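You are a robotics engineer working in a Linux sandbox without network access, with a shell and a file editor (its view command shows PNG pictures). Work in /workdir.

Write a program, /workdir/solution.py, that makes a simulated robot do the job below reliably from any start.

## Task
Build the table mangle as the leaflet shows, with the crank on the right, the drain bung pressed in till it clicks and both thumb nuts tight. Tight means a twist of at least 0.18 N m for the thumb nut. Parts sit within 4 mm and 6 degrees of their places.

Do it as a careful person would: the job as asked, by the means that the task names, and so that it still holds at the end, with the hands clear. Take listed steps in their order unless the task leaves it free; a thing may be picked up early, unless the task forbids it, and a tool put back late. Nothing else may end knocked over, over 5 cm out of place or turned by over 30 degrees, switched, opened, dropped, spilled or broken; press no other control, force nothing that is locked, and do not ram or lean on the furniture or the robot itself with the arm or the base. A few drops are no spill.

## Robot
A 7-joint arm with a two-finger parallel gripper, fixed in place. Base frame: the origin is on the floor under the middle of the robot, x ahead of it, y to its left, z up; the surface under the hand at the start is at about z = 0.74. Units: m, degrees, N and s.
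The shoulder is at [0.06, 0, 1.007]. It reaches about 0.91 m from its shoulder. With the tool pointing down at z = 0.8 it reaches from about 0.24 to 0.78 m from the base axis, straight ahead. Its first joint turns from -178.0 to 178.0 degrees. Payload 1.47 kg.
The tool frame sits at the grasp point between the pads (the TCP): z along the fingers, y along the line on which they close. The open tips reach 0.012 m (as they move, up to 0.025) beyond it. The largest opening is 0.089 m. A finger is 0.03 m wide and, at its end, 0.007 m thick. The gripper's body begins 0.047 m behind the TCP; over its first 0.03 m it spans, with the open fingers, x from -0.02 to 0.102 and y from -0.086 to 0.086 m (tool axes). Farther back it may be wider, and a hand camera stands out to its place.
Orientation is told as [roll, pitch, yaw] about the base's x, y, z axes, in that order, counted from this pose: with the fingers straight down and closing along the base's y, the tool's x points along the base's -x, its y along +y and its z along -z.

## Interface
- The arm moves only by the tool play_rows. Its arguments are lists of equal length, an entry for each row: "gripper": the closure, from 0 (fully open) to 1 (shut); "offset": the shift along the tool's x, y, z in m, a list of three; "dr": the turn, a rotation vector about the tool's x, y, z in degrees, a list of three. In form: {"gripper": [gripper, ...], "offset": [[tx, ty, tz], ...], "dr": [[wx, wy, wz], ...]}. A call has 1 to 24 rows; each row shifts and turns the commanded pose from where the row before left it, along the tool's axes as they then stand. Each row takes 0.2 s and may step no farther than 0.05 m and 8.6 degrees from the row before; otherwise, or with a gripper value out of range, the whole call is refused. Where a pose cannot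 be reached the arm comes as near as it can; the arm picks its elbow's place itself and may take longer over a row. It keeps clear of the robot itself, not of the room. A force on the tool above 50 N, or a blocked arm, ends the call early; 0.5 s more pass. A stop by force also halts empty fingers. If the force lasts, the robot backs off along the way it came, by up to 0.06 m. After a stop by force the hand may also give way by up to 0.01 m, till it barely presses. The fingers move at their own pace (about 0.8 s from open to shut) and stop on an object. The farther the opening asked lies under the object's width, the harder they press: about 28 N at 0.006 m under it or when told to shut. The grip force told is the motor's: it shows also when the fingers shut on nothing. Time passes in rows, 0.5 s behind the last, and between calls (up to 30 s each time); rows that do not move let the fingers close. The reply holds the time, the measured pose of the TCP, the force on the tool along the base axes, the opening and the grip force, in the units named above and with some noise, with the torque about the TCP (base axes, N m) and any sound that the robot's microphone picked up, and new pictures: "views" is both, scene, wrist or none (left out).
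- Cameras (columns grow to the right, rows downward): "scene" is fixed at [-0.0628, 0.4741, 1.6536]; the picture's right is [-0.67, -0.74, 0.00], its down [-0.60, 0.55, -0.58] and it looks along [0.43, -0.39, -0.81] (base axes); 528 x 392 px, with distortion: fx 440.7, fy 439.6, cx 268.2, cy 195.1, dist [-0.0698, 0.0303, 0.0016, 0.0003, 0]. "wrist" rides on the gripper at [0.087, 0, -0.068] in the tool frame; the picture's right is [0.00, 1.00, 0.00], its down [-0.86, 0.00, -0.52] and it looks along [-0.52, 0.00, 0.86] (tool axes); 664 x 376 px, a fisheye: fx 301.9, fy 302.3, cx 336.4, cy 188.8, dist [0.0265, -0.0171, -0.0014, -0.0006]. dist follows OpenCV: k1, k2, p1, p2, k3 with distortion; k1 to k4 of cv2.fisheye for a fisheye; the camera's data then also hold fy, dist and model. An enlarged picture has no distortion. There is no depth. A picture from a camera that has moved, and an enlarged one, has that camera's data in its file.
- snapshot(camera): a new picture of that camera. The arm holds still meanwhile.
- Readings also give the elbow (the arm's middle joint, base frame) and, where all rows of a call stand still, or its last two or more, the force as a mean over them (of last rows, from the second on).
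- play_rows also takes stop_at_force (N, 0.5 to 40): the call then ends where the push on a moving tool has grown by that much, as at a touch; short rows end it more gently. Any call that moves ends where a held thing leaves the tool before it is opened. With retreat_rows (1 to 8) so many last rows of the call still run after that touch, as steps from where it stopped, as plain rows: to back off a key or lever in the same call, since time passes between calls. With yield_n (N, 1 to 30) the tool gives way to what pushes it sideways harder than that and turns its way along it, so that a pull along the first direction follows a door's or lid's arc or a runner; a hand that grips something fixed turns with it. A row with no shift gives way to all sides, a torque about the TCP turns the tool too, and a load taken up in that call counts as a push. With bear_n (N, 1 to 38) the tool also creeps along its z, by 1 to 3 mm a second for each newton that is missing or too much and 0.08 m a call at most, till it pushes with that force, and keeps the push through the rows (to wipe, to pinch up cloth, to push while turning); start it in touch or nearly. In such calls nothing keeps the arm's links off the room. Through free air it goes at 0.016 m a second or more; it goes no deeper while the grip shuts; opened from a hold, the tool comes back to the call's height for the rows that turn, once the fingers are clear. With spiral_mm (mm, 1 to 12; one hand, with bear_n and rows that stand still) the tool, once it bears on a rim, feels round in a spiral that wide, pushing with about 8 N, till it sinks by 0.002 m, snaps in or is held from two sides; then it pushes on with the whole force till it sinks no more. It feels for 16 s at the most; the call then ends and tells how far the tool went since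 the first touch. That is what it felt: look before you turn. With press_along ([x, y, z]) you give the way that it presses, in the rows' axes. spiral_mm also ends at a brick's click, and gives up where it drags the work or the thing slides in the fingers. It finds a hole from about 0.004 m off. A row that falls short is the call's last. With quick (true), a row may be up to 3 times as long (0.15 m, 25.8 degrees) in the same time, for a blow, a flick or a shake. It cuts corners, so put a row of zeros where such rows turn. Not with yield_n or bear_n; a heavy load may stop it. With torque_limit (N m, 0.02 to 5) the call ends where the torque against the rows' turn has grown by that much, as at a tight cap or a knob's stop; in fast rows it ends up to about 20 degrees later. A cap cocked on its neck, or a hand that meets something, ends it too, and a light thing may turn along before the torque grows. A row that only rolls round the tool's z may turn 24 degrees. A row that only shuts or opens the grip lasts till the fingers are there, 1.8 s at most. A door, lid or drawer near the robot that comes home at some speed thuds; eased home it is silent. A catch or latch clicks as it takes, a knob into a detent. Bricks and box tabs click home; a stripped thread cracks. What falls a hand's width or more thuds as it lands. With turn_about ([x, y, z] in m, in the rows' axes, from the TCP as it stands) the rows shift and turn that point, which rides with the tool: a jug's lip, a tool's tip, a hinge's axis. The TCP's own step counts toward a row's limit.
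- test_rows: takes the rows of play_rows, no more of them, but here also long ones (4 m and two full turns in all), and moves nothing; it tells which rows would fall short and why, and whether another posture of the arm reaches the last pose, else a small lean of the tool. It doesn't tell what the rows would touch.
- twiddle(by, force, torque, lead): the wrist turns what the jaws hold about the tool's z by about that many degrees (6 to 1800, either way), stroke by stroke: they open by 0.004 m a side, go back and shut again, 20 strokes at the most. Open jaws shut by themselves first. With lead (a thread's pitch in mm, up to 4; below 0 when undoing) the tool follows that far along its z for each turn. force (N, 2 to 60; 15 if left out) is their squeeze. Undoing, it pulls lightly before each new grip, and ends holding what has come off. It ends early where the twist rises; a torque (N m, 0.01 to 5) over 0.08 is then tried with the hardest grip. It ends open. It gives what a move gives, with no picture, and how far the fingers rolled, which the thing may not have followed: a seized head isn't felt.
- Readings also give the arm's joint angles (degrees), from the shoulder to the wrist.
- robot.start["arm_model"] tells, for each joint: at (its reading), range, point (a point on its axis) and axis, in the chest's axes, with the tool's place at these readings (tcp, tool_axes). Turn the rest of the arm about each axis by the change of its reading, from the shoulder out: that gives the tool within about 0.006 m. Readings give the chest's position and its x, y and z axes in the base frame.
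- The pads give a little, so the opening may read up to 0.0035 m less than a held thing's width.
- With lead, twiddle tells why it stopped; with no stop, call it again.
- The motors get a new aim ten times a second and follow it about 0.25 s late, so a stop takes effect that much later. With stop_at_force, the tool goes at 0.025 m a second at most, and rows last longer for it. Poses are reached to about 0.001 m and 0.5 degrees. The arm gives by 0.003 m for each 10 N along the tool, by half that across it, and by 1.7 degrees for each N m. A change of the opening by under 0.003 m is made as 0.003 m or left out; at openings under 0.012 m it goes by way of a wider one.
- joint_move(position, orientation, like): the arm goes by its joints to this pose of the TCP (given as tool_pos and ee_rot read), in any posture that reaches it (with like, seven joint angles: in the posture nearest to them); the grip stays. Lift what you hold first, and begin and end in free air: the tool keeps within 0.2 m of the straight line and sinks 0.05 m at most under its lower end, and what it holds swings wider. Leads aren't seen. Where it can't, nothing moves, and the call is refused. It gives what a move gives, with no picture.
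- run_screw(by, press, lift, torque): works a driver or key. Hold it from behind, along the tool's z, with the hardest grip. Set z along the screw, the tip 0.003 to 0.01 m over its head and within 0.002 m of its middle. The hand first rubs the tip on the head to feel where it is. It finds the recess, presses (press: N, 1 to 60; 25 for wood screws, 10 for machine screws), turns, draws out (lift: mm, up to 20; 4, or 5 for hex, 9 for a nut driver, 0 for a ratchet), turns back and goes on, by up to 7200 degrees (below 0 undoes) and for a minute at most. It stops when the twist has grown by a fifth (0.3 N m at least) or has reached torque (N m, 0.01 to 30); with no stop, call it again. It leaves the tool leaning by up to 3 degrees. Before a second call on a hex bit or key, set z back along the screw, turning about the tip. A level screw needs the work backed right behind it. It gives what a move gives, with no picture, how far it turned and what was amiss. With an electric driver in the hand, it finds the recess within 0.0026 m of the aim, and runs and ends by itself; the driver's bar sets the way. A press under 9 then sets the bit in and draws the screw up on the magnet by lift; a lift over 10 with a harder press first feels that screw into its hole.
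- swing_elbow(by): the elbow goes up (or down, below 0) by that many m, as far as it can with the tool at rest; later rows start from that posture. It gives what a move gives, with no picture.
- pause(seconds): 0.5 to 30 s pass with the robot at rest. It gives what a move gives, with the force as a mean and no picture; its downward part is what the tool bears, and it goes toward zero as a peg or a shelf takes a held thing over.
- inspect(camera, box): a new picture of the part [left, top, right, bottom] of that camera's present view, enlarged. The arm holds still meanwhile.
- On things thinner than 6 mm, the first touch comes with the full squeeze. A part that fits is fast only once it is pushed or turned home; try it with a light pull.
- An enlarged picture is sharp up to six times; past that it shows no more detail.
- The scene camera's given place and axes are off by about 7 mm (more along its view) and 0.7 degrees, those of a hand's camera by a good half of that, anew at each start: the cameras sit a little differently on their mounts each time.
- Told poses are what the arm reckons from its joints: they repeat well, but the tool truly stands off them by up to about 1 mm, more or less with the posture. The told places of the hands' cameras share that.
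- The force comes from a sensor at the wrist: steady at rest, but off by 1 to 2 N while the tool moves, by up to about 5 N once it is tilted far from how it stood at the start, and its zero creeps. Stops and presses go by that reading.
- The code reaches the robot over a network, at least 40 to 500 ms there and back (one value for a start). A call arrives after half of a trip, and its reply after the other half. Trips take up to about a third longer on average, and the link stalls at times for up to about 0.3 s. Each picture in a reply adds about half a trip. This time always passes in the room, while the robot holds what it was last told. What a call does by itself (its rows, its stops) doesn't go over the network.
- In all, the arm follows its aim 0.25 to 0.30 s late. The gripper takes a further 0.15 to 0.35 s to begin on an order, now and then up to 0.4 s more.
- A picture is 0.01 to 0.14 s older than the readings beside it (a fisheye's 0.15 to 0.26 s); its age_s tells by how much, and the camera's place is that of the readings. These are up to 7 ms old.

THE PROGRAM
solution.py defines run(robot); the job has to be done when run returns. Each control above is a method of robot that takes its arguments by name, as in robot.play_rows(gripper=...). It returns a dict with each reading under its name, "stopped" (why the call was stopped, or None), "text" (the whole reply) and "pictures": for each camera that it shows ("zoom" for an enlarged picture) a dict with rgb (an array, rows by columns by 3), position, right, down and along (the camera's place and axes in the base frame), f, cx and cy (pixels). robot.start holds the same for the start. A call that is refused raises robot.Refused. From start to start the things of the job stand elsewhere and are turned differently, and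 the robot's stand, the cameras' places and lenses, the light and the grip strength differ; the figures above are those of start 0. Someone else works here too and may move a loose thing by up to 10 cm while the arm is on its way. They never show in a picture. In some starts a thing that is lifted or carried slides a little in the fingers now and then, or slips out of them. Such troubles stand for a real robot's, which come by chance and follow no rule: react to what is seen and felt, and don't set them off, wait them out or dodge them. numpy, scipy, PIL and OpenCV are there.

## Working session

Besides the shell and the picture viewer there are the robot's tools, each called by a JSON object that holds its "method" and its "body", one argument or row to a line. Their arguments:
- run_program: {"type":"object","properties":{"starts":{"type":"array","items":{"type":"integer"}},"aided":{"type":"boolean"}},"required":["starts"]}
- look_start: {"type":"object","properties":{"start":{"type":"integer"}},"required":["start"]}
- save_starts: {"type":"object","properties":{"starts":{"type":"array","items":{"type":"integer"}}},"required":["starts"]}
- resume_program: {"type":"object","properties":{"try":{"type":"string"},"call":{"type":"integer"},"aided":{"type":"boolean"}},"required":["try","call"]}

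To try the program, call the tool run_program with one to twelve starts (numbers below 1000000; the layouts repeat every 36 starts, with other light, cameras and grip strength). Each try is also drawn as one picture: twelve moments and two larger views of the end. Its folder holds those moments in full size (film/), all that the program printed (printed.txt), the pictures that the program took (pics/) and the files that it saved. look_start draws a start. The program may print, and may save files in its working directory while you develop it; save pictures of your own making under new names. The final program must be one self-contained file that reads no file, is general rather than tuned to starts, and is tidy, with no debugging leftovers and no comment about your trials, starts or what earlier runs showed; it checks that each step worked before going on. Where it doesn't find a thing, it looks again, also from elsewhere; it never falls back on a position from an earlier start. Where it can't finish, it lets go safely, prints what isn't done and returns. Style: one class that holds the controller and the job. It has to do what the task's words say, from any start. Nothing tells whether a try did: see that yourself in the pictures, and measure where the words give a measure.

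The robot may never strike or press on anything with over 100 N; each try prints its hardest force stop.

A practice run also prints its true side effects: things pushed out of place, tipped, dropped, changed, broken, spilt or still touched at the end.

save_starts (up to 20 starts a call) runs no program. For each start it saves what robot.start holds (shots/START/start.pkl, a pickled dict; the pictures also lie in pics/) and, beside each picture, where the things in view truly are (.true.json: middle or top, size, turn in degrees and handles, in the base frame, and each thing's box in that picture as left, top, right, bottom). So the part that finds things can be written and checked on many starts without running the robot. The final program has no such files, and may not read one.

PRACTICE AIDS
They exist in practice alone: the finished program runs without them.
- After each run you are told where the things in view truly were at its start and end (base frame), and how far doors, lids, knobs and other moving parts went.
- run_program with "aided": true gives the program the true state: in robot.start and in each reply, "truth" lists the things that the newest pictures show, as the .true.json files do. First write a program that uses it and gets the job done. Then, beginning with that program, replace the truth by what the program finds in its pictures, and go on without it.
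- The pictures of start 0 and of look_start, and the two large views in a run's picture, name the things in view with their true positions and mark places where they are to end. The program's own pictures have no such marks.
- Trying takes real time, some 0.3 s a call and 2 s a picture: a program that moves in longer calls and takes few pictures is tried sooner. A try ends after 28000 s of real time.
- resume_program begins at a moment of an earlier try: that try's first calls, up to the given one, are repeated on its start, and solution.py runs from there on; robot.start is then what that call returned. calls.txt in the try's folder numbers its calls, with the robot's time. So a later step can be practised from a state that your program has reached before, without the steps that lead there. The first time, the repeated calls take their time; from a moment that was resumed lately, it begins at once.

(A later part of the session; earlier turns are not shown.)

```bash
cd /workdir; cat src/a_geometry.py src/b_models.py
```

```text
"""Builds the table mangle in the leaflet's order.

Lengths are in mm and angles in degrees; a pose is a 4 x 4 matrix. Every part has a model
made of convex solids, which serves to find it in pictures and to keep the hand clear of it.
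The frame's axes: x toward the crank, y toward the back, z up from the board.
"""
from functools import lru_cache
from itertools import groupby, islice, product
from types import SimpleNamespace as Record

import cv2
import numpy as np
from numpy.linalg import inv, norm
from scipy.ndimage import maximum_filter1d
from scipy.spatial import ConvexHull
from scipy.spatial.transform import Rotation


# ---------------------------------------------------------------- poses and solids

def shift(x=0.0, y=0.0, z=0.0):
    pose = np.eye(4)
    pose[:3, 3] = x, y, z
    return pose


def twist(vector):
    """The turn about a rotation vector."""
    pose = np.eye(4)
    pose[:3, :3] = Rotation.from_rotvec(vector, degrees=True).as_matrix()
    return pose


def spin(axis, angle):
    return twist(np.eye(3)["xyz".index(axis)] * angle)


def turn_of(pose):
    return Rotation.from_matrix(pose[:3, :3]).as_rotvec(degrees=True)


def apply(pose, points):
    return np.asarray(points) @ pose[:3, :3].T + pose[:3, 3]


def unit(vector):
    return vector / (norm(vector, axis=-1, keepdims=True) + 1e-12)


def wrap(angle):
    return (angle + 180) % 360 - 180


def bearing_of(vector):
    return np.degrees(np.arctan2(vector[1], vector[0]))


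def angle_between(a, b):
    return np.degrees(np.arccos(np.clip(unit(a) @ unit(b), -1, 1)))


def swing(a, b):
    """The rotation vector of the shortest turn from direction a to direction b."""
    axis = np.cross(a, b)
    return angle_between(a, b) * (unit(axis) if norm(axis) > 1e-9 else np.array([1.0, 0, 0]))


UP = np.array([0.0, 0.0, 1.0])
FINGERS_DOWN = spin("x", 180)


def block(xs, ys, zs):
    return np.array(list(product(xs, ys, zs)), float)


def lathe(profile, axis="z", at=(0, 0, 0), sides=32):
    """A round solid from (place on the axis, radius) pairs."""
    angles = np.arange(sides) * 2 * np.pi / sides
    points = np.array([(r * np.cos(a), r * np.sin(a), h) for h, r in profile for a in angles])
    return np.roll(points, "xyz".index(axis) - 2, axis=1) + at


def edge_points(hull, spacing):
    """Points along a hull's edges: place, direction and the normals of the two faces."""
    face, side = np.nonzero(hull.neighbors > np.arange(len(hull.neighbors))[:, None])
    left, right = hull.equations[face, :3], hull.equations[hull.neighbors[face, side], :3]
    start = hull.points[hull.simplices[face, (side + 1) % 3]]
    span = hull.points[hull.simplices[face, (side + 2) % 3]] - start
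    length = norm(span, axis=1) * ((left * right).sum(1) < 0.9999)
    ends = np.cumsum(length)
    marks = np.arange(spacing / 2, ends[-1], spacing)
    edge = np.searchsorted(ends, marks)
    along = 1 - (ends[edge] - marks) / length[edge]
    return start[edge] + along[:, None] * span[edge], unit(span[edge]), left[edge], right[edge]


def model_of(solids, spacing):
    """A body made of convex solids, with points on the edges that can show."""
    hulls = [ConvexHull(solid) for solid in solids]
    faces = [np.unique(hull.equations.round(5), axis=0) for hull in hulls]
    corners = [hull.points[hull.vertices] for hull in hulls]
    points, tangents, left, right = map(np.vstack, zip(*(edge_points(h, spacing) for h in hulls)))
    angles = (np.arange(16)[:, None] + 0.5) * np.pi / 8
    across = np.cross(tangents, left)
    ring = points[:, None] + 0.15 * (np.cos(angles) * left[:, None] + np.sin(angles) * across[:, None])
    buried = np.zeros(ring.shape[:2], bool)
    for planes, solid in zip(faces, corners):
        near = ((points > solid.min(0) - 1) & (points < solid.max(0) + 1)).all(1)
        buried[near] |= (ring[near] @ planes[:, :3].T + planes[:, 3]).max(2) < 1e-4
    count = buried.sum(1)
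    sharp = (left * right).sum(1) < 0.93
    keep = np.where(sharp, (count != 8) & (count < 15), count <= 8)
    _, sparse = np.unique(np.floor(points[keep] / 3), axis=0, return_index=True)
    low, high = np.vstack(corners).min(0), np.vstack(corners).max(0)
    return Record(faces=faces, corners=corners, points=points[keep], tangents=tangents[keep],
                  left=left[keep], right=right[keep], sharp=sharp[keep], skin=points[keep][sparse],
                  bounds=np.array([(solid.min(0), solid.max(0)) for solid in corners]),
                  middle=(low + high) / 2, half=(high - low) / 2, radius=norm(high - low) / 2)


def hidden_by(model, eye, points):
    """Which of the points the model hides from the eye (all in the model's axes)."""
    length = norm(eye - points, axis=1)
    rays = (eye - points) / length[:, None]
    middles, radii = model.bounds.mean(1) - eye, norm(np.ptp(model.bounds, axis=1), axis=1) / 2
    passing = (middles @ rays.T) ** 2 > ((middles ** 2).sum(1) - radii ** 2)[:, None]
    hidden = np.zeros(len(points), bool)
    for index in np.flatnonzero(passing.any(1)):
        planes, near = model.faces[index], np.flatnonzero(passing[index] & ~hidden)
        rate = planes[:, :3] @ rays[near].T + 1e-9
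        cross = -(planes[:, :3] @ points[near].T + planes[:, 3:] + 0.05) / rate
        enter = np.where(rate < 0, cross, 0).max(0)
        leave = np.where(rate > 0, cross, length[near]).min(0)
        hidden[near] = leave - np.maximum(enter, 0) > 0.3
    return hidden


def distance_to(model, points, limit):
    """How far the nearest of the points is from the model, up to the limit."""
    points = points[(abs(points - model.middle) < model.half + limit).all(1)] if limit > 0 else points
    for planes, (low, high) in zip(model.faces, model.bounds) if len(points) else ():
        outside = np.maximum(low - points, points - high).max(1)
        near = outside < limit
        if near.any():
            depth = (points[near] @ planes[:, :3].T + planes[:, 3]).max(1)
            limit = min(limit, np.maximum(depth, outside[near]).min())
    return limit


def lowest_point(bodies):
    return min(apply(pose, corners)[:, 2].min() for model, pose in bodies for corners in model.corners)


def extent(model, pose, way):
    """The least and the greatest place of a model along a direction."""
    places = apply(pose, np.vstack(model.corners)) @ way
    return places.min(), places.max()


def resting(model, pose):
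    """The pose shifted so that the model lies on z = 0 with its middle over the origin."""
    return shift(*-apply(pose, model.middle)[:2], -lowest_point([(model, pose)])) @ pose


def clearance(bodies, obstacles, limit):
    """The least gap between two lists of (model, pose), up to the limit."""
    for (model, pose), (other, other_pose) in product(bodies, obstacles):
        between = inv(other_pose) @ pose
        if norm(apply(between, model.middle) - other.middle) < model.radius + other.radius + limit:
            limit = distance_to(other, apply(between, model.skin), limit)
            limit = distance_to(model, apply(inv(between), other.skin), limit)
    return limit


# ---------------------------------------------------------------- the kit and the hand

SIDES = (-1, 1)
BOARD_HEIGHT = 749.0
POST_X, POST_TOP, STUD_Y, STUD_TOP = 105.0, 171.0, 20.5, 195.0
DRAIN, SLOT_Y, CRANK_RADIUS = (55.0, -28.0), 57.9, 45.0
RAIL_TOP = 14.0


def frame_solids():
    solids = [block((-125, 125), (-60, 68), (0, 13))]
    post = ((11.45, 13), (28, 13), (28, POST_TOP), (13.45, POST_TOP), (11.45, POST_TOP - 3.2))
    for s in SIDES:
        solids += [np.array([(s * x, t * y, z) for x in (96, 114) for y, z in post]) for t in SIDES]
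        solids += [block((s * 96, s * 114), (-11.45, 11.45), (13, 50)),
                   lathe(((POST_TOP, 3), (STUD_TOP - 1, 3), (STUD_TOP, 2)), at=(s * POST_X, s * STUD_Y, 0)),
                   block((-50, 50), (s * 45, s * 48), (13, 17)),
                   block((s * 90, s * 93), (-20, 20), (13, 17)),
                   block((s * 72, s * 86.3), (50, 54.6), (13, 40)),
                   block((s * 72, s * 86.3), (61.2, 66), (13, 40)),
                   block((s * 86.3, s * 90.7), (50, 66), (13, 37))]
    return solids


def drain_solids():
    return [lathe(((3.5, 5.5), (3.7, 5.5)), at=(*DRAIN, 0))]


def pan_solids():
    solids = [block((-88, 88), (-43, 43), (0, 3.5)), *drain_solids()]
    for s in SIDES:
        solids += [block((-88, 88), (s * 40.6, s * 43), (3.5, 20)),
                   block((s * 85.6, s * 88), (-40.6, 40.6), (3.5, 20))]
    return solids


def bung_solids():
    return [lathe(((4, 8.5), (24, 8.5), (26, 7))), lathe(((0, 2.5), (1, 4), (2.5, 4.8), (4, 5)))]


def flanges(foot, top):
    """The four lips by which a slider embraces the posts."""
    outline = ((12.5, foot), (12.5, top), (9.55, top), (9.55, foot + 3), (11, foot))
    return [np.array([(s * x, t * y, z) for y in (10.95, 15.4) for x, z in outline])
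            for s in SIDES for t in SIDES]


def bearing_solids():
    base = ((9, 0), (10.95, 2.5), (10.95, 14))
    cheek = ((5.5, 14), (10.95, 14), (10.95, 26), (9, 26), (5.5, 21))
    return ([np.array([(x, s * y, z) for x in (-12.5, 12.5) for s in SIDES for y, z in base])]
            + [np.array([(x, s * y, z) for x in (-12.5, 12.5) for y, z in cheek]) for s in SIDES]
            + flanges(0, 26))


def block_solids():
    return [block((-12.4, 12.4), (-10.95, 10.95), (5.8, 24)), block((-8.8, 8.8), (-9, 9), (0, 5.8)),
            lathe(((24, 3.95), (31, 3.95), (33, 2.75)))] + flanges(5.8, 24)


def roller_body():
    return lathe(((-85, 20), (-83, 22), (83, 22), (85, 20)), "x")


def crank_roller_solids():
    return [roller_body(), lathe(((-91, 12), (91, 12)), "x"), lathe(((-116, 5), (134, 5)), "x")]


def crank_solids():
    return [block((134, 138), (-7.6, 52), (-8, 8)), lathe(((138, 7), (171, 7)), "x", at=(0, CRANK_RADIUS, 0))]


def plain_roller_solids():
    return [roller_body(), lathe(((-94, 13), (-92, 15), (92, 15), (94, 13)), "x"),
            lathe(((-114, 11), (114, 11)), "x")]


def spring_solids():
    bend = [(1.3 * np.cos(a), 6.4 + 1.3 * np.sin(a)) for a in np.radians(range(0, 91, 18))]
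    return [lathe([(2.2 - h, r) for h, r in bend] + [(19.6 + h, r) for h, r in bend])]


def bar_solids():
    return [block((-120, 120), (-28, 28), (0, 12))] + [
        lathe(((12, 3.75), (12.2, 3.75)), at=(s * POST_X, s * STUD_Y, 0)) for s in SIDES]


def nut_solids():
    return [lathe(((5, 14.55), (16, 14.55))), lathe(((0.2, 7.9), (5, 7.9))),
            lathe(((16, 3.15), (16.2, 3.15))), lathe(((0, 4.1), (0.2, 4.1)))]


def crank_room_solids():
    """Where the crank and the hand that lowers it need the board free."""
    return [block((125, 180), (-25, 85), (0, 80))]


def guard_solids():
    return [block((-85, 85), (-2.5, 2.5), (0, 60))]


def rail_solids():
    """The two strips on the board between which the guard stands at first."""
    return [block((-60, 60), (s * 3, s * 11), (0, RAIL_TOP)) for s in SIDES]


def kit():
    """What is known of each kind of part.

    size, core: of its painted body and its middle. period: the turn about its z that leaves it the same (0: any).
    rests: the ways it can lie, the usual one first. slack: how much higher and more tilted it may lie.
    flip: a half turn that leaves it looking nearly the same. mark: what then tells its ends apart.
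    holds: where a large one can be held, across which way (none: any) and how wide it is there.
    lost_at: where one of them got out of hand.
    """
    def kind(solids, paint, count, size, period, rests, slack=(0, 0, 0)):
        model = model_of(solids, 0.7 if max(size) < 40 else 2)
        rests = [resting(model, rest) for rest in rests]
        return Record(model=model, paint=paint, count=count, size=np.array(size), period=period, rests=rests,
                      core=model.middle, slack=slack, small=max(size) < 40, flip=None, lost_at=None)

    def rolled(first, last, step):
        return [spin("x", angle) for angle in range(first, last, step)]

    upright, on_side, on_end, upturned = np.eye(4), spin("x", 90), spin("y", 90), spin("x", 180)
    leaning = rolled(-90, 0, 45) + rolled(45, 91, 45)
    kinds = {
        "pan": kind(pan_solids(), "steel", 1, (176, 86, 20), 360, [upright, *leaning], (2, 2, 2)),
        "bung": kind(bung_solids(), "black", 1, (17, 17, 26), 0, [upright, on_end, upturned]),
        "bearing": kind(bearing_solids(), "gold", 2, (25, 28, 26), 180, [upright, on_end, on_side, upturned]),
        "crank roller": kind(crank_roller_solids() + crank_solids(), "cream", 1, (170, 44, 44), 360,
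                             rolled(-19, 341, 36), (6, 8, 2)),
        "plain roller": kind(plain_roller_solids(), "slate", 1, (170, 44, 44), 180, [upright], (7, 0, 2)),
        "block": kind(block_solids(), "black", 2, (25, 28, 30), 180, [upright, on_end, on_side, upturned]),
        "spring": kind(spring_solids(), "wire", 2, (16, 16, 21), 0, [upright, on_end]),
        "bar": kind(bar_solids(), "copper", 1, (240, 56, 12), 180, [upright, *leaning], (9, 3, 4)),
        "nut": kind(nut_solids(), "gold", 2, (29, 29, 16), 0, [upright, upturned, on_end]),
        "guard": kind(guard_solids(), "blue", 1, (170, 5, 60), 180, rolled(0, 180, 30), (2, 5, 1))}
    for name, entry in kinds.items():
        entry.name = name
    kinds["crank roller"].core = np.zeros(3)
    along, across, upward = np.eye(3)
    holds = {"pan": [((0, 26, -26, 55, -55), [0], [10], across, 86), ((0, 45, -45), (-41.8, 41.8), [13], across, 2.5),
                     ((-86.8, 86.8), [0], [13], along, 2.5)],
             "crank roller": [((0, 26, -26, 55), [0], [0], np.zeros(3), 44)],
             "plain roller": [((0, 26, -26, 55, -55), [0], [0], np.zeros(3), 44)],
             "bar": [(range(-90, 91, 30), [0], [6], across, 56), (range(-90, 91, 45), (-14, 14), [6], upward, 12)],
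             "guard": [((0, 35, -35, 70, -70), [0], [45], across, 5)]}
    for name, rows in holds.items():
        kinds[name].holds = [(point, way, width) for *places, way, width in rows for point in block(*places)]
    kinds["pan"].flip, kinds["pan"].mark = spin("z", 180), model_of(drain_solids(), 0.7)
    kinds["bung"].flip, kinds["bung"].mark = shift(z=28) @ upturned, kinds["bung"].model
    return kinds


def righted(kind, pose):
    """Of the poses that look alike, the one with the part's y level or its z upward."""
    if kind.name == "plain roller":
        return pose @ spin("x", np.degrees(np.arctan2(-pose[2, 1], pose[2, 2])))
    if kind.period == 0:
        pose = pose @ spin("z", np.degrees(np.arctan2(pose[2, 1], pose[2, 0])))
    if kind.name in ("guard", "spring") and pose[2, 2] < 0:
        return pose @ shift(z=2 * kind.model.middle[2]) @ spin("y", 180)
    return pose


FULL_OPENING = 88.8


def link_angle(gap):
    """The fingers swing on 55 mm links; this is their angle from the tool's z, in radians."""
    return np.arcsin(gap / 110 - 0.149)


def tip_reach(gap):
    """How far the finger tips stand beyond the TCP."""
    return 55 * np.cos(link_angle(gap)) - 30


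@lru_cache(maxsize=None)
def fingers_model(gap):
    half, tip, angle = gap / 2, tip_reach(gap), link_angle(gap) + 0.42
    knuckle = (35 + 60 * np.sin(angle), 60 * np.cos(angle) - 97)
    inner = ((half + 2, tip - 42), (half + 17, tip - 42), (12, -80), (30, -80))
    outer = ((half + 8, tip - 40), (half + 16, tip - 40), knuckle, (46, -98), (36, -98))
    solids = []
    for s in SIDES:
        solids += [block((-15, 15), (s * half, s * (half + 7)), (tip - 42, tip)),
                   block((-15, 15), (s * (half + 7), s * (half + 13.5)), (tip - 42, tip - 11)),
                   np.array([(x, s * y, z) for x in (-15, 15) for y, z in inner]),
                   np.array([(x, s * y, z) for x in (-7, 7) for y, z in outer])]
    return model_of(solids, 3)


@lru_cache(maxsize=None)
def hand_model():
    """The gripper's body, the camera on its strut, the box across from it and the wrist."""
    return model_of([np.vstack([block((-20, 32), (-51, 51), [-47]), block((-37, 37), (-50, 50), [-155])]),
                     block((74, 112), (-15, 15), (-100, -58)),
                     np.vstack([block((84, 92), (-6, 6), (-96, -80)), block((26, 34), (-6, 6), (-142, -124))]),
                     block((-57, -28), (-19, 19), (-125, -81)),
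                     lathe(((-290, 50), (-155, 50)), sides=12)], 3)


def forearm_solids():
    return [lathe(((-260, 70), (30, 70), (55, 40)), sides=12)]


def neighbour_solids():
    """The leaflet behind the board, the basket at its left end and the shelf overhead."""
    return [np.vstack([block((-212, 212), (188, 340), [-9]), block((-212, 212), (333, 345), [280])]),
            block((-680, -418), (-190, 230), (-9, 85)), block((-500, 500), (0, 345), (710, 740))]
```

```bash
cd /workdir; cat src/c_vision.py src/d_arm.py
```

```text
# ---------------------------------------------------------------- pictures

def view_of(picture):
    """A picture with its camera's pose as told."""
    u, _, w = np.linalg.svd(np.array([picture["right"], picture["down"], picture["along"]]).T)
    pose = shift(*np.array(picture["position"]) * 1000)
    pose[:3, :3] = u @ w
    rgb = np.asarray(picture["rgb"], np.float32)
    return Record(pose=pose, lens=picture.get("model"), dist=picture.get("dist"),
                  focal=np.array([picture["f"], picture.get("fy", picture["f"])]),
                  centre=np.array([picture["cx"], picture["cy"]]), size=np.array(rgb.shape[1::-1]),
                  tone=cv2.GaussianBlur(np.log(rgb + 25), (0, 0), 0.8), fingers=[], edges=None, paint=None)


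def pixels(view, points):
    """Where points, given in the camera's axes, show in its picture."""
    x, y, z = np.moveaxis(points, -1, 0)
    if view.lens == "fisheye":
        radius = np.hypot(x, y) + 1e-9
        angle = np.arctan2(radius, z)
        scale = angle * np.polyval([*view.dist[::-1], 1], angle ** 2) / radius
    else:
        scale = 1 / np.maximum(z, 1)
        if view.lens == "radial":
            k1, k2, _, _, k3 = view.dist
            scale = scale * np.polyval([k3, k2, k1, 1], np.minimum((x * x + y * y) * scale ** 2, 1.5))
    return np.stack([x * scale, y * scale], -1) * view.focal + view.centre


def project(view, points):
    return pixels(view, apply(inv(view.pose), points))


def in_picture(view, spots, border=0):
    return ((spots > border) & (spots < view.size - 1 - border)).all(-1)


def sample(image, spots):
    spots = spots.astype(np.float32)
    return cv2.remap(image, spots[..., 0], spots[..., 1], cv2.INTER_LINEAR)


def unhidden(view, points, blockers):
    """Which of the points (base frame) are in the picture with nothing known before them."""
    clear = in_picture(view, project(view, points), 4)
    eye = view.pose[:3, 3]
    rays = unit(points - eye)
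    for model, pose in [*blockers, *view.fingers]:
        middle = apply(pose, model.middle) - eye
        near = clear & ((rays @ middle) ** 2 > middle @ middle - model.radius ** 2)
        if near.any():
            back = inv(pose)
            clear[near] = ~hidden_by(model, apply(back, eye), apply(back, points[near]))
    return clear


def outline(view, model, pose, blockers, most):
    """The edge points that the view shows (base frame), their outward normals in the picture,
    and which of them lie on the model's rim."""
    eye = apply(inv(pose), view.pose[:3, 3])
    ray = eye - model.points
    left, right = (ray * model.left).sum(1) > 0, (ray * model.right).sum(1) > 0
    index = np.flatnonzero(np.where(model.sharp, left | right, left ^ right))
    index = index[in_picture(view, project(view, apply(pose, model.points[index])), 4)]
    index = index[::1 + len(index) // (2 * most)]
    index = index[~hidden_by(model, eye, model.points[index])]
    index = index[unhidden(view, apply(pose, model.points[index]), blockers)]
    points = apply(pose, model.points[index])
    along, outward = (project(view, points + 0.1 * way[index] @ pose[:3, :3].T) - project(view, points)
                      for way in (model.tangents, model.left + model.right))
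    normals = unit(along[:, ::-1] * [1, -1])
    normals[(normals * outward).sum(1) < 0] *= -1
    return points, normals, (left ^ right)[index]


def pyramid(field):
    """The field blurred by 1, 2, 4, 8 and 16 pixels; each level is half the size of the one before."""
    levels = [cv2.GaussianBlur(field.astype(np.float32), (0, 0), 1)]
    while len(levels) < 5:
        levels.append(cv2.GaussianBlur(cv2.pyrDown(levels[-1]), (0, 0), 0.75))
    return levels


def edges_at(view, spots, level):
    """Edge strength and direction (as a doubled angle) at the spots, blurred to a level of the pyramid."""
    if view.edges is None:
        dy, dx = np.gradient(view.tone, axis=(0, 1))
        field = np.dstack([(dx * dx - dy * dy).sum(2), 2 * (dx * dy).sum(2)])
        view.edges = pyramid(field / ((dx * dx + dy * dy).sum(2)[..., None] + 0.035 ** 2))
    return sample(view.edges[level], spots / 2 ** level) * max(1, 2 ** level / 2.5)


def busyness(view, points):
    """How thick the edges lie where the points show; a spring's coils give well over a half."""
    return np.median(norm(edges_at(view, project(view, points)[None], 0)[0], axis=1))


def nearest_edges(view, spots, normals, reach):
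    """The offset along each normal to the likeliest edge within reach; NaN where there is none."""
    steps = np.arange(-reach - 1, reach + 2)
    line = spots[:, None] + steps[:, None] * normals[:, None]
    along = normals[:, None, ::-1] * [1, -1]
    tone = sum(sample(view.tone, line + k * along) for k in (-1.5, 0, 1.5)) / 3
    slope = norm(tone[:, 2:] - tone[:, :-2], axis=2)
    before, here, after = slope[:, :-2], slope[:, 1:-1], slope[:, 2:]
    peaks = (here >= after) & (here > before) & (here > 0.05)
    merit = peaks * np.minimum(here, 0.3 + 0.1 * here) * np.exp(-0.5 * (steps[2:-2] / (0.6 * reach)) ** 2)
    best = np.arange(len(spots)), merit.argmax(1)
    bend = np.minimum(before[best] - 2 * here[best] + after[best], -1e-9)
    offset = steps[2:-2][best[1]] + 0.5 * (before[best] - after[best]) / bend
    return np.where(peaks.any(1), offset, np.nan)


def nudged(pose, pivot, change):
    """The pose shifted along and turned about the pivot's axes."""
    return pivot @ shift(*change[:3]) @ twist(change[3:]) @ inv(pivot) @ pose


def pixel_rates(view, points, normals, pivot):
    """How fast edge points move along their normals with each of the six changes about the pivot."""
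    axes = pivot[:3, :3].T
    motions = [*np.broadcast_to(axes[:, None], (3, *points.shape)),
               *np.radians(np.cross(axes[:, None], points - pivot[:3, 3]))]
    moved = project(view, points + 0.01 * np.array(motions)) - project(view, points)
    return (moved * normals).sum(2).T / 0.01


def pivot_of(model, pose, axes):
    """The axes, moved to the model's middle unless they have a place of their own."""
    return axes if axes[:3, 3].any() else shift(*apply(pose, model.middle)) @ axes


def search(model, pose, views, spread, blockers=(), axes=np.eye(4), paint=None, rounds=5):
    """The pose near the given one that the views' edges (and paint) support best, and its score."""
    chance = np.random.default_rng(0)
    spread = np.array(spread, float)
    score = 0.0
    for _ in range(rounds):
        pivot = pivot_of(model, pose, axes)
        changes = chance.uniform(-1, 1, (240, 6)) * spread
        changes[0] = 0
        turns = Rotation.from_rotvec(changes[:, 3:], degrees=True).as_matrix().transpose(0, 2, 1)
        total, count = np.zeros(len(changes)), 0
        for view in views:
            points, normals, rim = outline(view, model, pose, blockers, 120)
            if len(points) < 12:
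                continue
            spots = pixels(view, apply(inv(view.pose) @ pivot,
                                       apply(inv(pivot), points) @ turns + changes[:, None, :3]))
            wander = np.sqrt(((spots - spots[0]) ** 2).sum(2).mean())
            level = int(np.clip(np.round(np.log2(wander / 4 + 0.1)), 0, 4))
            doubled = np.c_[normals[:, 0] ** 2 - normals[:, 1] ** 2, 2 * normals[:, 0] * normals[:, 1]]
            total += (edges_at(view, spots, level) * doubled).sum((1, 2))
            if paint:
                step = (1 + 2 ** level) * normals * rim[:, None]
                inside, outside = (paint_at(view, paint, spots + s * step, level) for s in SIDES)
                total += (inside - 0.7 * outside).sum(1)
            count += len(points)
        if not count:
            return pose, 0.0
        pose, score = nudged(pose, pivot, changes[total.argmax()]), total.max() / count
        spread *= 0.55
    return pose, score


def fit(model, pose, views, doubt, blockers=(), axes=np.eye(4), reaches=(5, 4, 3, 3), mount_doubt=None):
    """Draws the model's edges onto the views' edges by weighted least squares.

    doubt is how far off each of the six changes may be. With mount_doubt the cameras' common
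    mounting error is fitted too and the views are put right. Gives the pose, the share of edge
    points that then lie on an edge (support), and that share among those that fix x or y (firm).
    """
    doubt = np.r_[doubt, np.zeros(6) if mount_doubt is None else mount_doubt]
    moved = np.zeros(12)
    for reach in reaches:
        pivot = pivot_of(model, pose, axes)
        rates, offsets = [np.zeros((0, 12))], [np.zeros(0)]
        for view in views:
            points, normals, _ = outline(view, model, pose, blockers, 700)
            if len(points):
                offsets.append(nearest_edges(view, project(view, points), normals, reach))
                rates.append(np.c_[pixel_rates(view, points, normals, pivot),
                                   -pixel_rates(view, points, normals, view.pose)] * doubt)
        rates, offsets, step = np.vstack(rates), np.concatenate(offsets), np.zeros(12)
        found = np.isfinite(offsets)
        if found.sum() < 12:
            return Record(pose=pose, support=0.0, firm=0.0, count=len(offsets))
        for _ in range(5):
            misfit = (offsets - rates @ step)[found]
            weighted = rates[found].T * min(1, 60 / found.sum()) / (1 + (misfit / max(0.7, reach / 4)) ** 2)
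            step = np.linalg.solve(weighted @ rates[found] + np.eye(12), weighted @ offsets[found] - moved)
        moved += step
        pose = nudged(pose, pivot, step[:6] * doubt[:6])
        for view in views if mount_doubt is not None else ():
            view.pose = nudged(view.pose, view.pose, step[6:] * doubt[6:])
    near = max(1.3, 0.45 * min(view.focal[0] / norm(view.pose[:3, 3] - pivot[:3, 3]) for view in views))
    hits, bearing = abs(offsets - rates @ step) < near, rates[:, :2] ** 2 + 1e-9
    return Record(pose=pose, support=hits.mean(), firm=(hits @ bearing / bearing.sum(0)).min(), count=len(hits))


# Ranges of red over green, green over blue and brightness (logarithms), told from the board's wood.
PAINTS = {"red": ((0.2, 3), (-0.6, -0.08), (-3, 1)),
          "gold": ((-0.1, 0.5), (0.22, 2), (-3, 1)),
          "black": ((-0.2, 0.1), (-0.4, -0.06), (-3, -0.7)),
          "wire": ((-0.14, 0.06), (-0.35, -0.07), (-3, 1)),
          "steel": ((-0.16, -0.03), (-0.35, -0.15), (-0.7, 1)),
          "slate": ((-0.28, -0.13), (-0.4, -0.21), (-1.1, -0.05)),
          "cream": ((-0.11, 0), (-0.18, -0.05), (-0.3, 1)),
          "copper": ((0.12, 0.42), (-0.1, 0.22), (-1.3, -0.2)),
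          "blue": ((-0.8, 0.1), (-1.2, -0.33), (-2, 0.3))}
PAINT_SOFTNESS = (0.05, 0.06, 0.25)
WOOD = (0.1, 0.23)


def wood_among(colours):
    """The colour of the board: the commonest of the bright, mildly warm ones."""
    woody = colours[(abs(colours[:, :2] - WOOD) < (0.12, 0.13)).all(1) & (colours[:, 2] > 4.5)]
    if len(woody) < 0.04 * len(colours):
        return np.array([*WOOD, 5.25])
    return np.median(woody[woody[:, 2] >= np.percentile(woody[:, 2], 35)], axis=0)


def paint_at(view, paint, spots, level=0):
    """How much the spots look like the given paint, from 0 to 1, blurred to a level of the pyramid."""
    if view.paint != paint:
        red, green, blue = cv2.split(view.tone)
        colours, field = (red - green, green - blue, green), np.ones_like(red)
        wood = wood_among(np.column_stack([colour[::4, ::4].ravel() for colour in colours]))
        for colour, (low, high), softness in zip(colours, (PAINTS[paint] + wood[:, None]).tolist(), PAINT_SOFTNESS):
            field = np.minimum(field, 0.5 + np.minimum(colour - low, high - colour) / softness)
        view.paint, view.painted = paint, pyramid(np.maximum(field, 0))
    return sample(view.painted[level], spots / 2 ** level)


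def paint_spots(views, kind, rest, grid, blockers, count):
    """The score, place and turn of the spots on a level grid where a part's outline best fits its paint."""
    seen, painted = np.full(grid.shape[:2], 0.3), np.zeros(grid.shape[:2])
    for view in views:
        clear = unhidden(view, grid.reshape(-1, 3), blockers).reshape(seen.shape)
        seen += clear
        painted += clear * paint_at(view, kind.paint, project(view, grid))
    cell = norm(grid[0, 1, :2] - grid[0, 0, :2])
    half = abs(rest[:2, :3]) @ kind.size / 2 + 2
    steps = np.arange(-round(norm(half) / cell) - 4, round(norm(half) / cell) + 5) * cell
    turns = [0] if kind.small else range(0, 180, 10)
    scores = []
    for turn in turns:
        beyond = (abs(np.dstack(np.meshgrid(steps, steps)) @ spin("z", turn)[:2, :2]) - half).max(2)
        inner, ring = beyond < 0, (beyond > 3) & (beyond < 13)
        scores.append(cv2.filter2D(painted / seen, -1, inner / inner.sum() - ring / ring.sum()))
    best, spots = np.max(scores, axis=0), []
    while len(spots) < count and best.max() > 0.12:
        row, column = np.unravel_index(best.argmax(), best.shape)
        turn = turns[np.argmax([score[row, column] for score in scores])]
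        spots.append((best[row, column], grid[row, column], turn))
        best[norm(grid - grid[row, column], axis=2) < 20 + half.max() / 2] = 0
    return spots

# ---------------------------------------------------------------- the arm's postures and ways

SHOULDER = np.array([60.0, 0.0, 1007.0])
UPPER_ARM, FOREARM = 297.7, 351.2
CAMERA_PLACE, CAMERA_AXIS = np.array([87.0, 0.0, -68.0]), np.array([-0.518, 0.0, 0.855])
READY_PLACE, READY_JOINTS = (330, 0, 1060), (0, -32, 0, 130, 0, 82, 0)


def posture(tool):
    """The wrist's place (from the shoulder), bend and roll, and the forearm's way, with the elbow up."""
    along = tool[:3, 2]
    flange = tool[:3, 3] - 247 * along - SHOULDER
    forearm = unit(flange * [1, 1, 0] - 100 * UP)
    for _ in range(5):
        outward = unit(forearm - (forearm @ along) * along)
        wrist = flange - 76 * outward
        span = norm(wrist)
        fold = np.arccos(np.clip((span ** 2 + FOREARM ** 2 - UPPER_ARM ** 2) / (2 * span * FOREARM), -1, 1))
        pitch = np.arcsin(wrist[2] / span) - fold - np.radians(12.75)
        forearm = np.cos(pitch) * unit(wrist * [1, 1, 0]) + np.sin(pitch) * UP
    return wrist, angle_between(forearm, along), angle_between(outward, tool[:3, 0]), forearm


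def forearm_pose(tool):
    wrist, _, _, forearm = posture(tool)
    return shift(*SHOULDER + wrist) @ twist(swing(UP, forearm))


def strain(tool):
    """0 for a tool pose that the arm takes with ease, 1 at the edge of what it can take."""
    wrist, bend, roll, _ = posture(tool)
    span, out = norm(wrist), wrist @ unit(tool[:3, 3] * [1, 1, 0])
    return max(0, (span - 590) / 52, (200 - span) / 55, (170 - out) / 90,
               (roll - 100) / 60, (35 - bend) / 22, (bend - 135) / 30)


def effort(tool):
    """The cost of working at a tool pose; the fingers had best close on a level line."""
    return 10 * max(strain(tool), strain(shift(z=40) @ tool)) ** 4 + 6 * abs(tool[2, 1])


def way_out(tool):
    """The direction in which the fingers come off a part: as near to upward as their pads allow."""
    return unit(UP - tool[2, 1] * tool[:3, 1])


def within_reach(tool):
    """The tool pose, drawn toward the robot as far as the arm's length needs."""
    while norm(posture(tool)[0]) > 642 and norm(tool[:2, 3]) > 400:
        tool = shift(*-4 * unit(tool[:3, 3] * [1, 1, 0])) @ tool
    return tool


def hand_at(heading, lean=0.0):
    """Fingers down, the camera toward the heading; a positive lean lowers the camera."""
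    return spin("z", heading) @ spin("y", lean) @ FINGERS_DOWN


def blend(start, goal, count):
    """Poses from start to goal that turn the hand the way round that the wrist allows."""
    leans = [swing(-UP, pose[:3, 2]) for pose in (start, goal)]
    headings = [bearing_of((twist(-lean) @ pose)[:3, 0]) for lean, pose in zip(leans, (start, goal))]
    azimuths = [bearing_of(pose[:3, 3]) for pose in (start, goal)]
    headings = [azimuth + wrap(heading - azimuth) for heading, azimuth in zip(headings, azimuths)]
    ends = np.array([[*pose[:3, 3], *lean, heading] for pose, lean, heading in zip((start, goal), leans, headings)])
    return [shift(*row[:3]) @ twist(row[3:6]) @ hand_at(row[6]) for row in np.linspace(*ends, count)]


def grip_of(at, heading, lean, width, play, cost=0.0):
    """A way to hold a part: the middle of the finger tips at a point, opening by play a side."""
    pose = shift(*at) @ hand_at(heading, lean) @ shift(z=-tip_reach(width))
    return Record(pose=pose, width=width, play=play, cost=cost + abs(lean) / 5)


def hover_over(kind, pose, grip, height):
    """The tool pose on the way to a grip at which the finger tips are that high over the part."""
    tool = pose @ grip.pose
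    up = way_out(tool)
    depth = extent(kind.model, pose, up)[1] - extent(fingers_model(round(grip.width)), tool, up)[0]
    return shift(*(depth + height) * up) @ tool


def twins(kind, pose):
    """The poses that a part's symmetry makes equal to this one."""
    return [pose @ spin("z", turn) for turn in range(0, 360, kind.period or 15)]


def levelled(kind, pose):
    """The pose turned the least way that lets the part rest on the board."""
    upward = max([*pose[:3, :3].T, *-pose[:3, :3].T], key=lambda axis: axis[2])
    if "roller" in kind.name:
        upward = unit(UP - pose[2, 0] * pose[:3, 0])
    return twist(swing(upward, UP)) @ pose


def above_board(grip, pose):
    """Whether the hand stays off the board while it opens round a part that rests there."""
    models = (hand_model(), fingers_model(round(grip.width)), fingers_model(round(min(grip.width + 16, FULL_OPENING))))
    return lowest_point([(model, pose) for model in models]) > 1.2


def is_firm(kind, grip):
    """Whether the pads meet a part where it is as wide as the grip expects."""
    x, y, z = apply(inv(grip.pose), kind.model.skin).T
    between = y[(abs(x) < 14) & (z < tip_reach(grip.width) - 2)]
    return len(between) > 0 and np.ptp(between) > grip.width - 1.5


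def small_grips(kind, pose):
    """Grips on a small part at a level pose; the steeply leaning ones turn it a quarter toward upright."""
    middle, axis = apply(pose, kind.model.middle), pose[:3, 2]
    if abs(axis[2]) < 0.7:
        headings = bearing_of(axis) + np.arange(0, 360, 180 if kind.name == "spring" else 90)
    else:
        headings = bearing_of(pose[:3, 0]) + np.arange(0, 360, 90 if kind.period else 30)
    leans = [(lean, 0) for lean in (0, 8, -8, 16, -16, 28, -28, 42, -42)] + [(35, -90), (-55, 90)]
    for heading, (lean, turn) in product(headings, leans):
        hand = hand_at(heading, lean)
        quarter = twist(-turn * hand[:3, 1])
        rest = resting(kind.model, quarter @ pose)
        width = np.ptp(extent(kind.model, pose, hand[:3, 1]))
        if turn and (kind.name == "bung" or rest[2, 2] < axis[2] + 0.5):
            continue
        aside = quarter[2, :3] if turn else hand[:3, 0]
        for back, up in product((0, 3, 6) if turn else (0, 6, -6, 11, -11), (-4, -1, 2, 5)):
            cost = (abs(back) + up) / 3 + 4 * abs(axis @ hand[:3, 1]) + 3 * (up > 2)
            grip = grip_of(middle + up * UP + back * aside, heading, lean, width, 3, cost)
            grip.pose, grip.rest, grip.tips = inv(pose) @ grip.pose, rest, bool(turn)
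            if is_firm(kind, grip):
                yield grip


def large_grips(kind, pose):
    """Grips on a large part at a level pose, at any of its holds whose width lies level."""
    rest = resting(kind.model, pose)
    for (point, across, width), end, lean, depth in product(kind.holds, SIDES, range(-60, 61, 15), (8, 3, -2)):
        way = pose[:3, :3] @ across if any(across) else np.cross(pose[:3, 0], UP)
        if abs(way[2]) < 0.5:
            grip = grip_of(apply(pose, point), bearing_of(end * way) + 90, lean, width,
                           min(4, (FULL_OPENING - width) / 2), norm(point - kind.core) / 10 - depth / 3)
            grip.pose, grip.rest, grip.tips = inv(pose) @ grip.pose @ shift(z=depth), rest, False
            yield grip


def moving_grips(kind, pose):
    """Grips for setting a part down elsewhere, each with the rest it then has; those that tip it come first."""
    grips = (small_grips if kind.small else large_grips)(kind, levelled(kind, pose))
    return sorted((grip for grip in grips if above_board(grip, grip.rest @ grip.pose)),
                  key=lambda grip: (not grip.tips, grip.cost))


def onward_grips(kind, rest, grips):
    """Some ways to take a part on from a rest: by the given grips if they suit it, else by tipping it."""
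    turned = [Record(pose=twin @ grip.pose, width=grip.width) for grip in grips for twin in twins(kind, np.eye(4))]
    suited = [grip for grip in turned if abs((rest @ grip.pose)[2, 1]) < 0.1 and above_board(grip, rest @ grip.pose)]
    return suited[:2] or [grip for grip in moving_grips(kind, rest) if grip.tips][:4]
```

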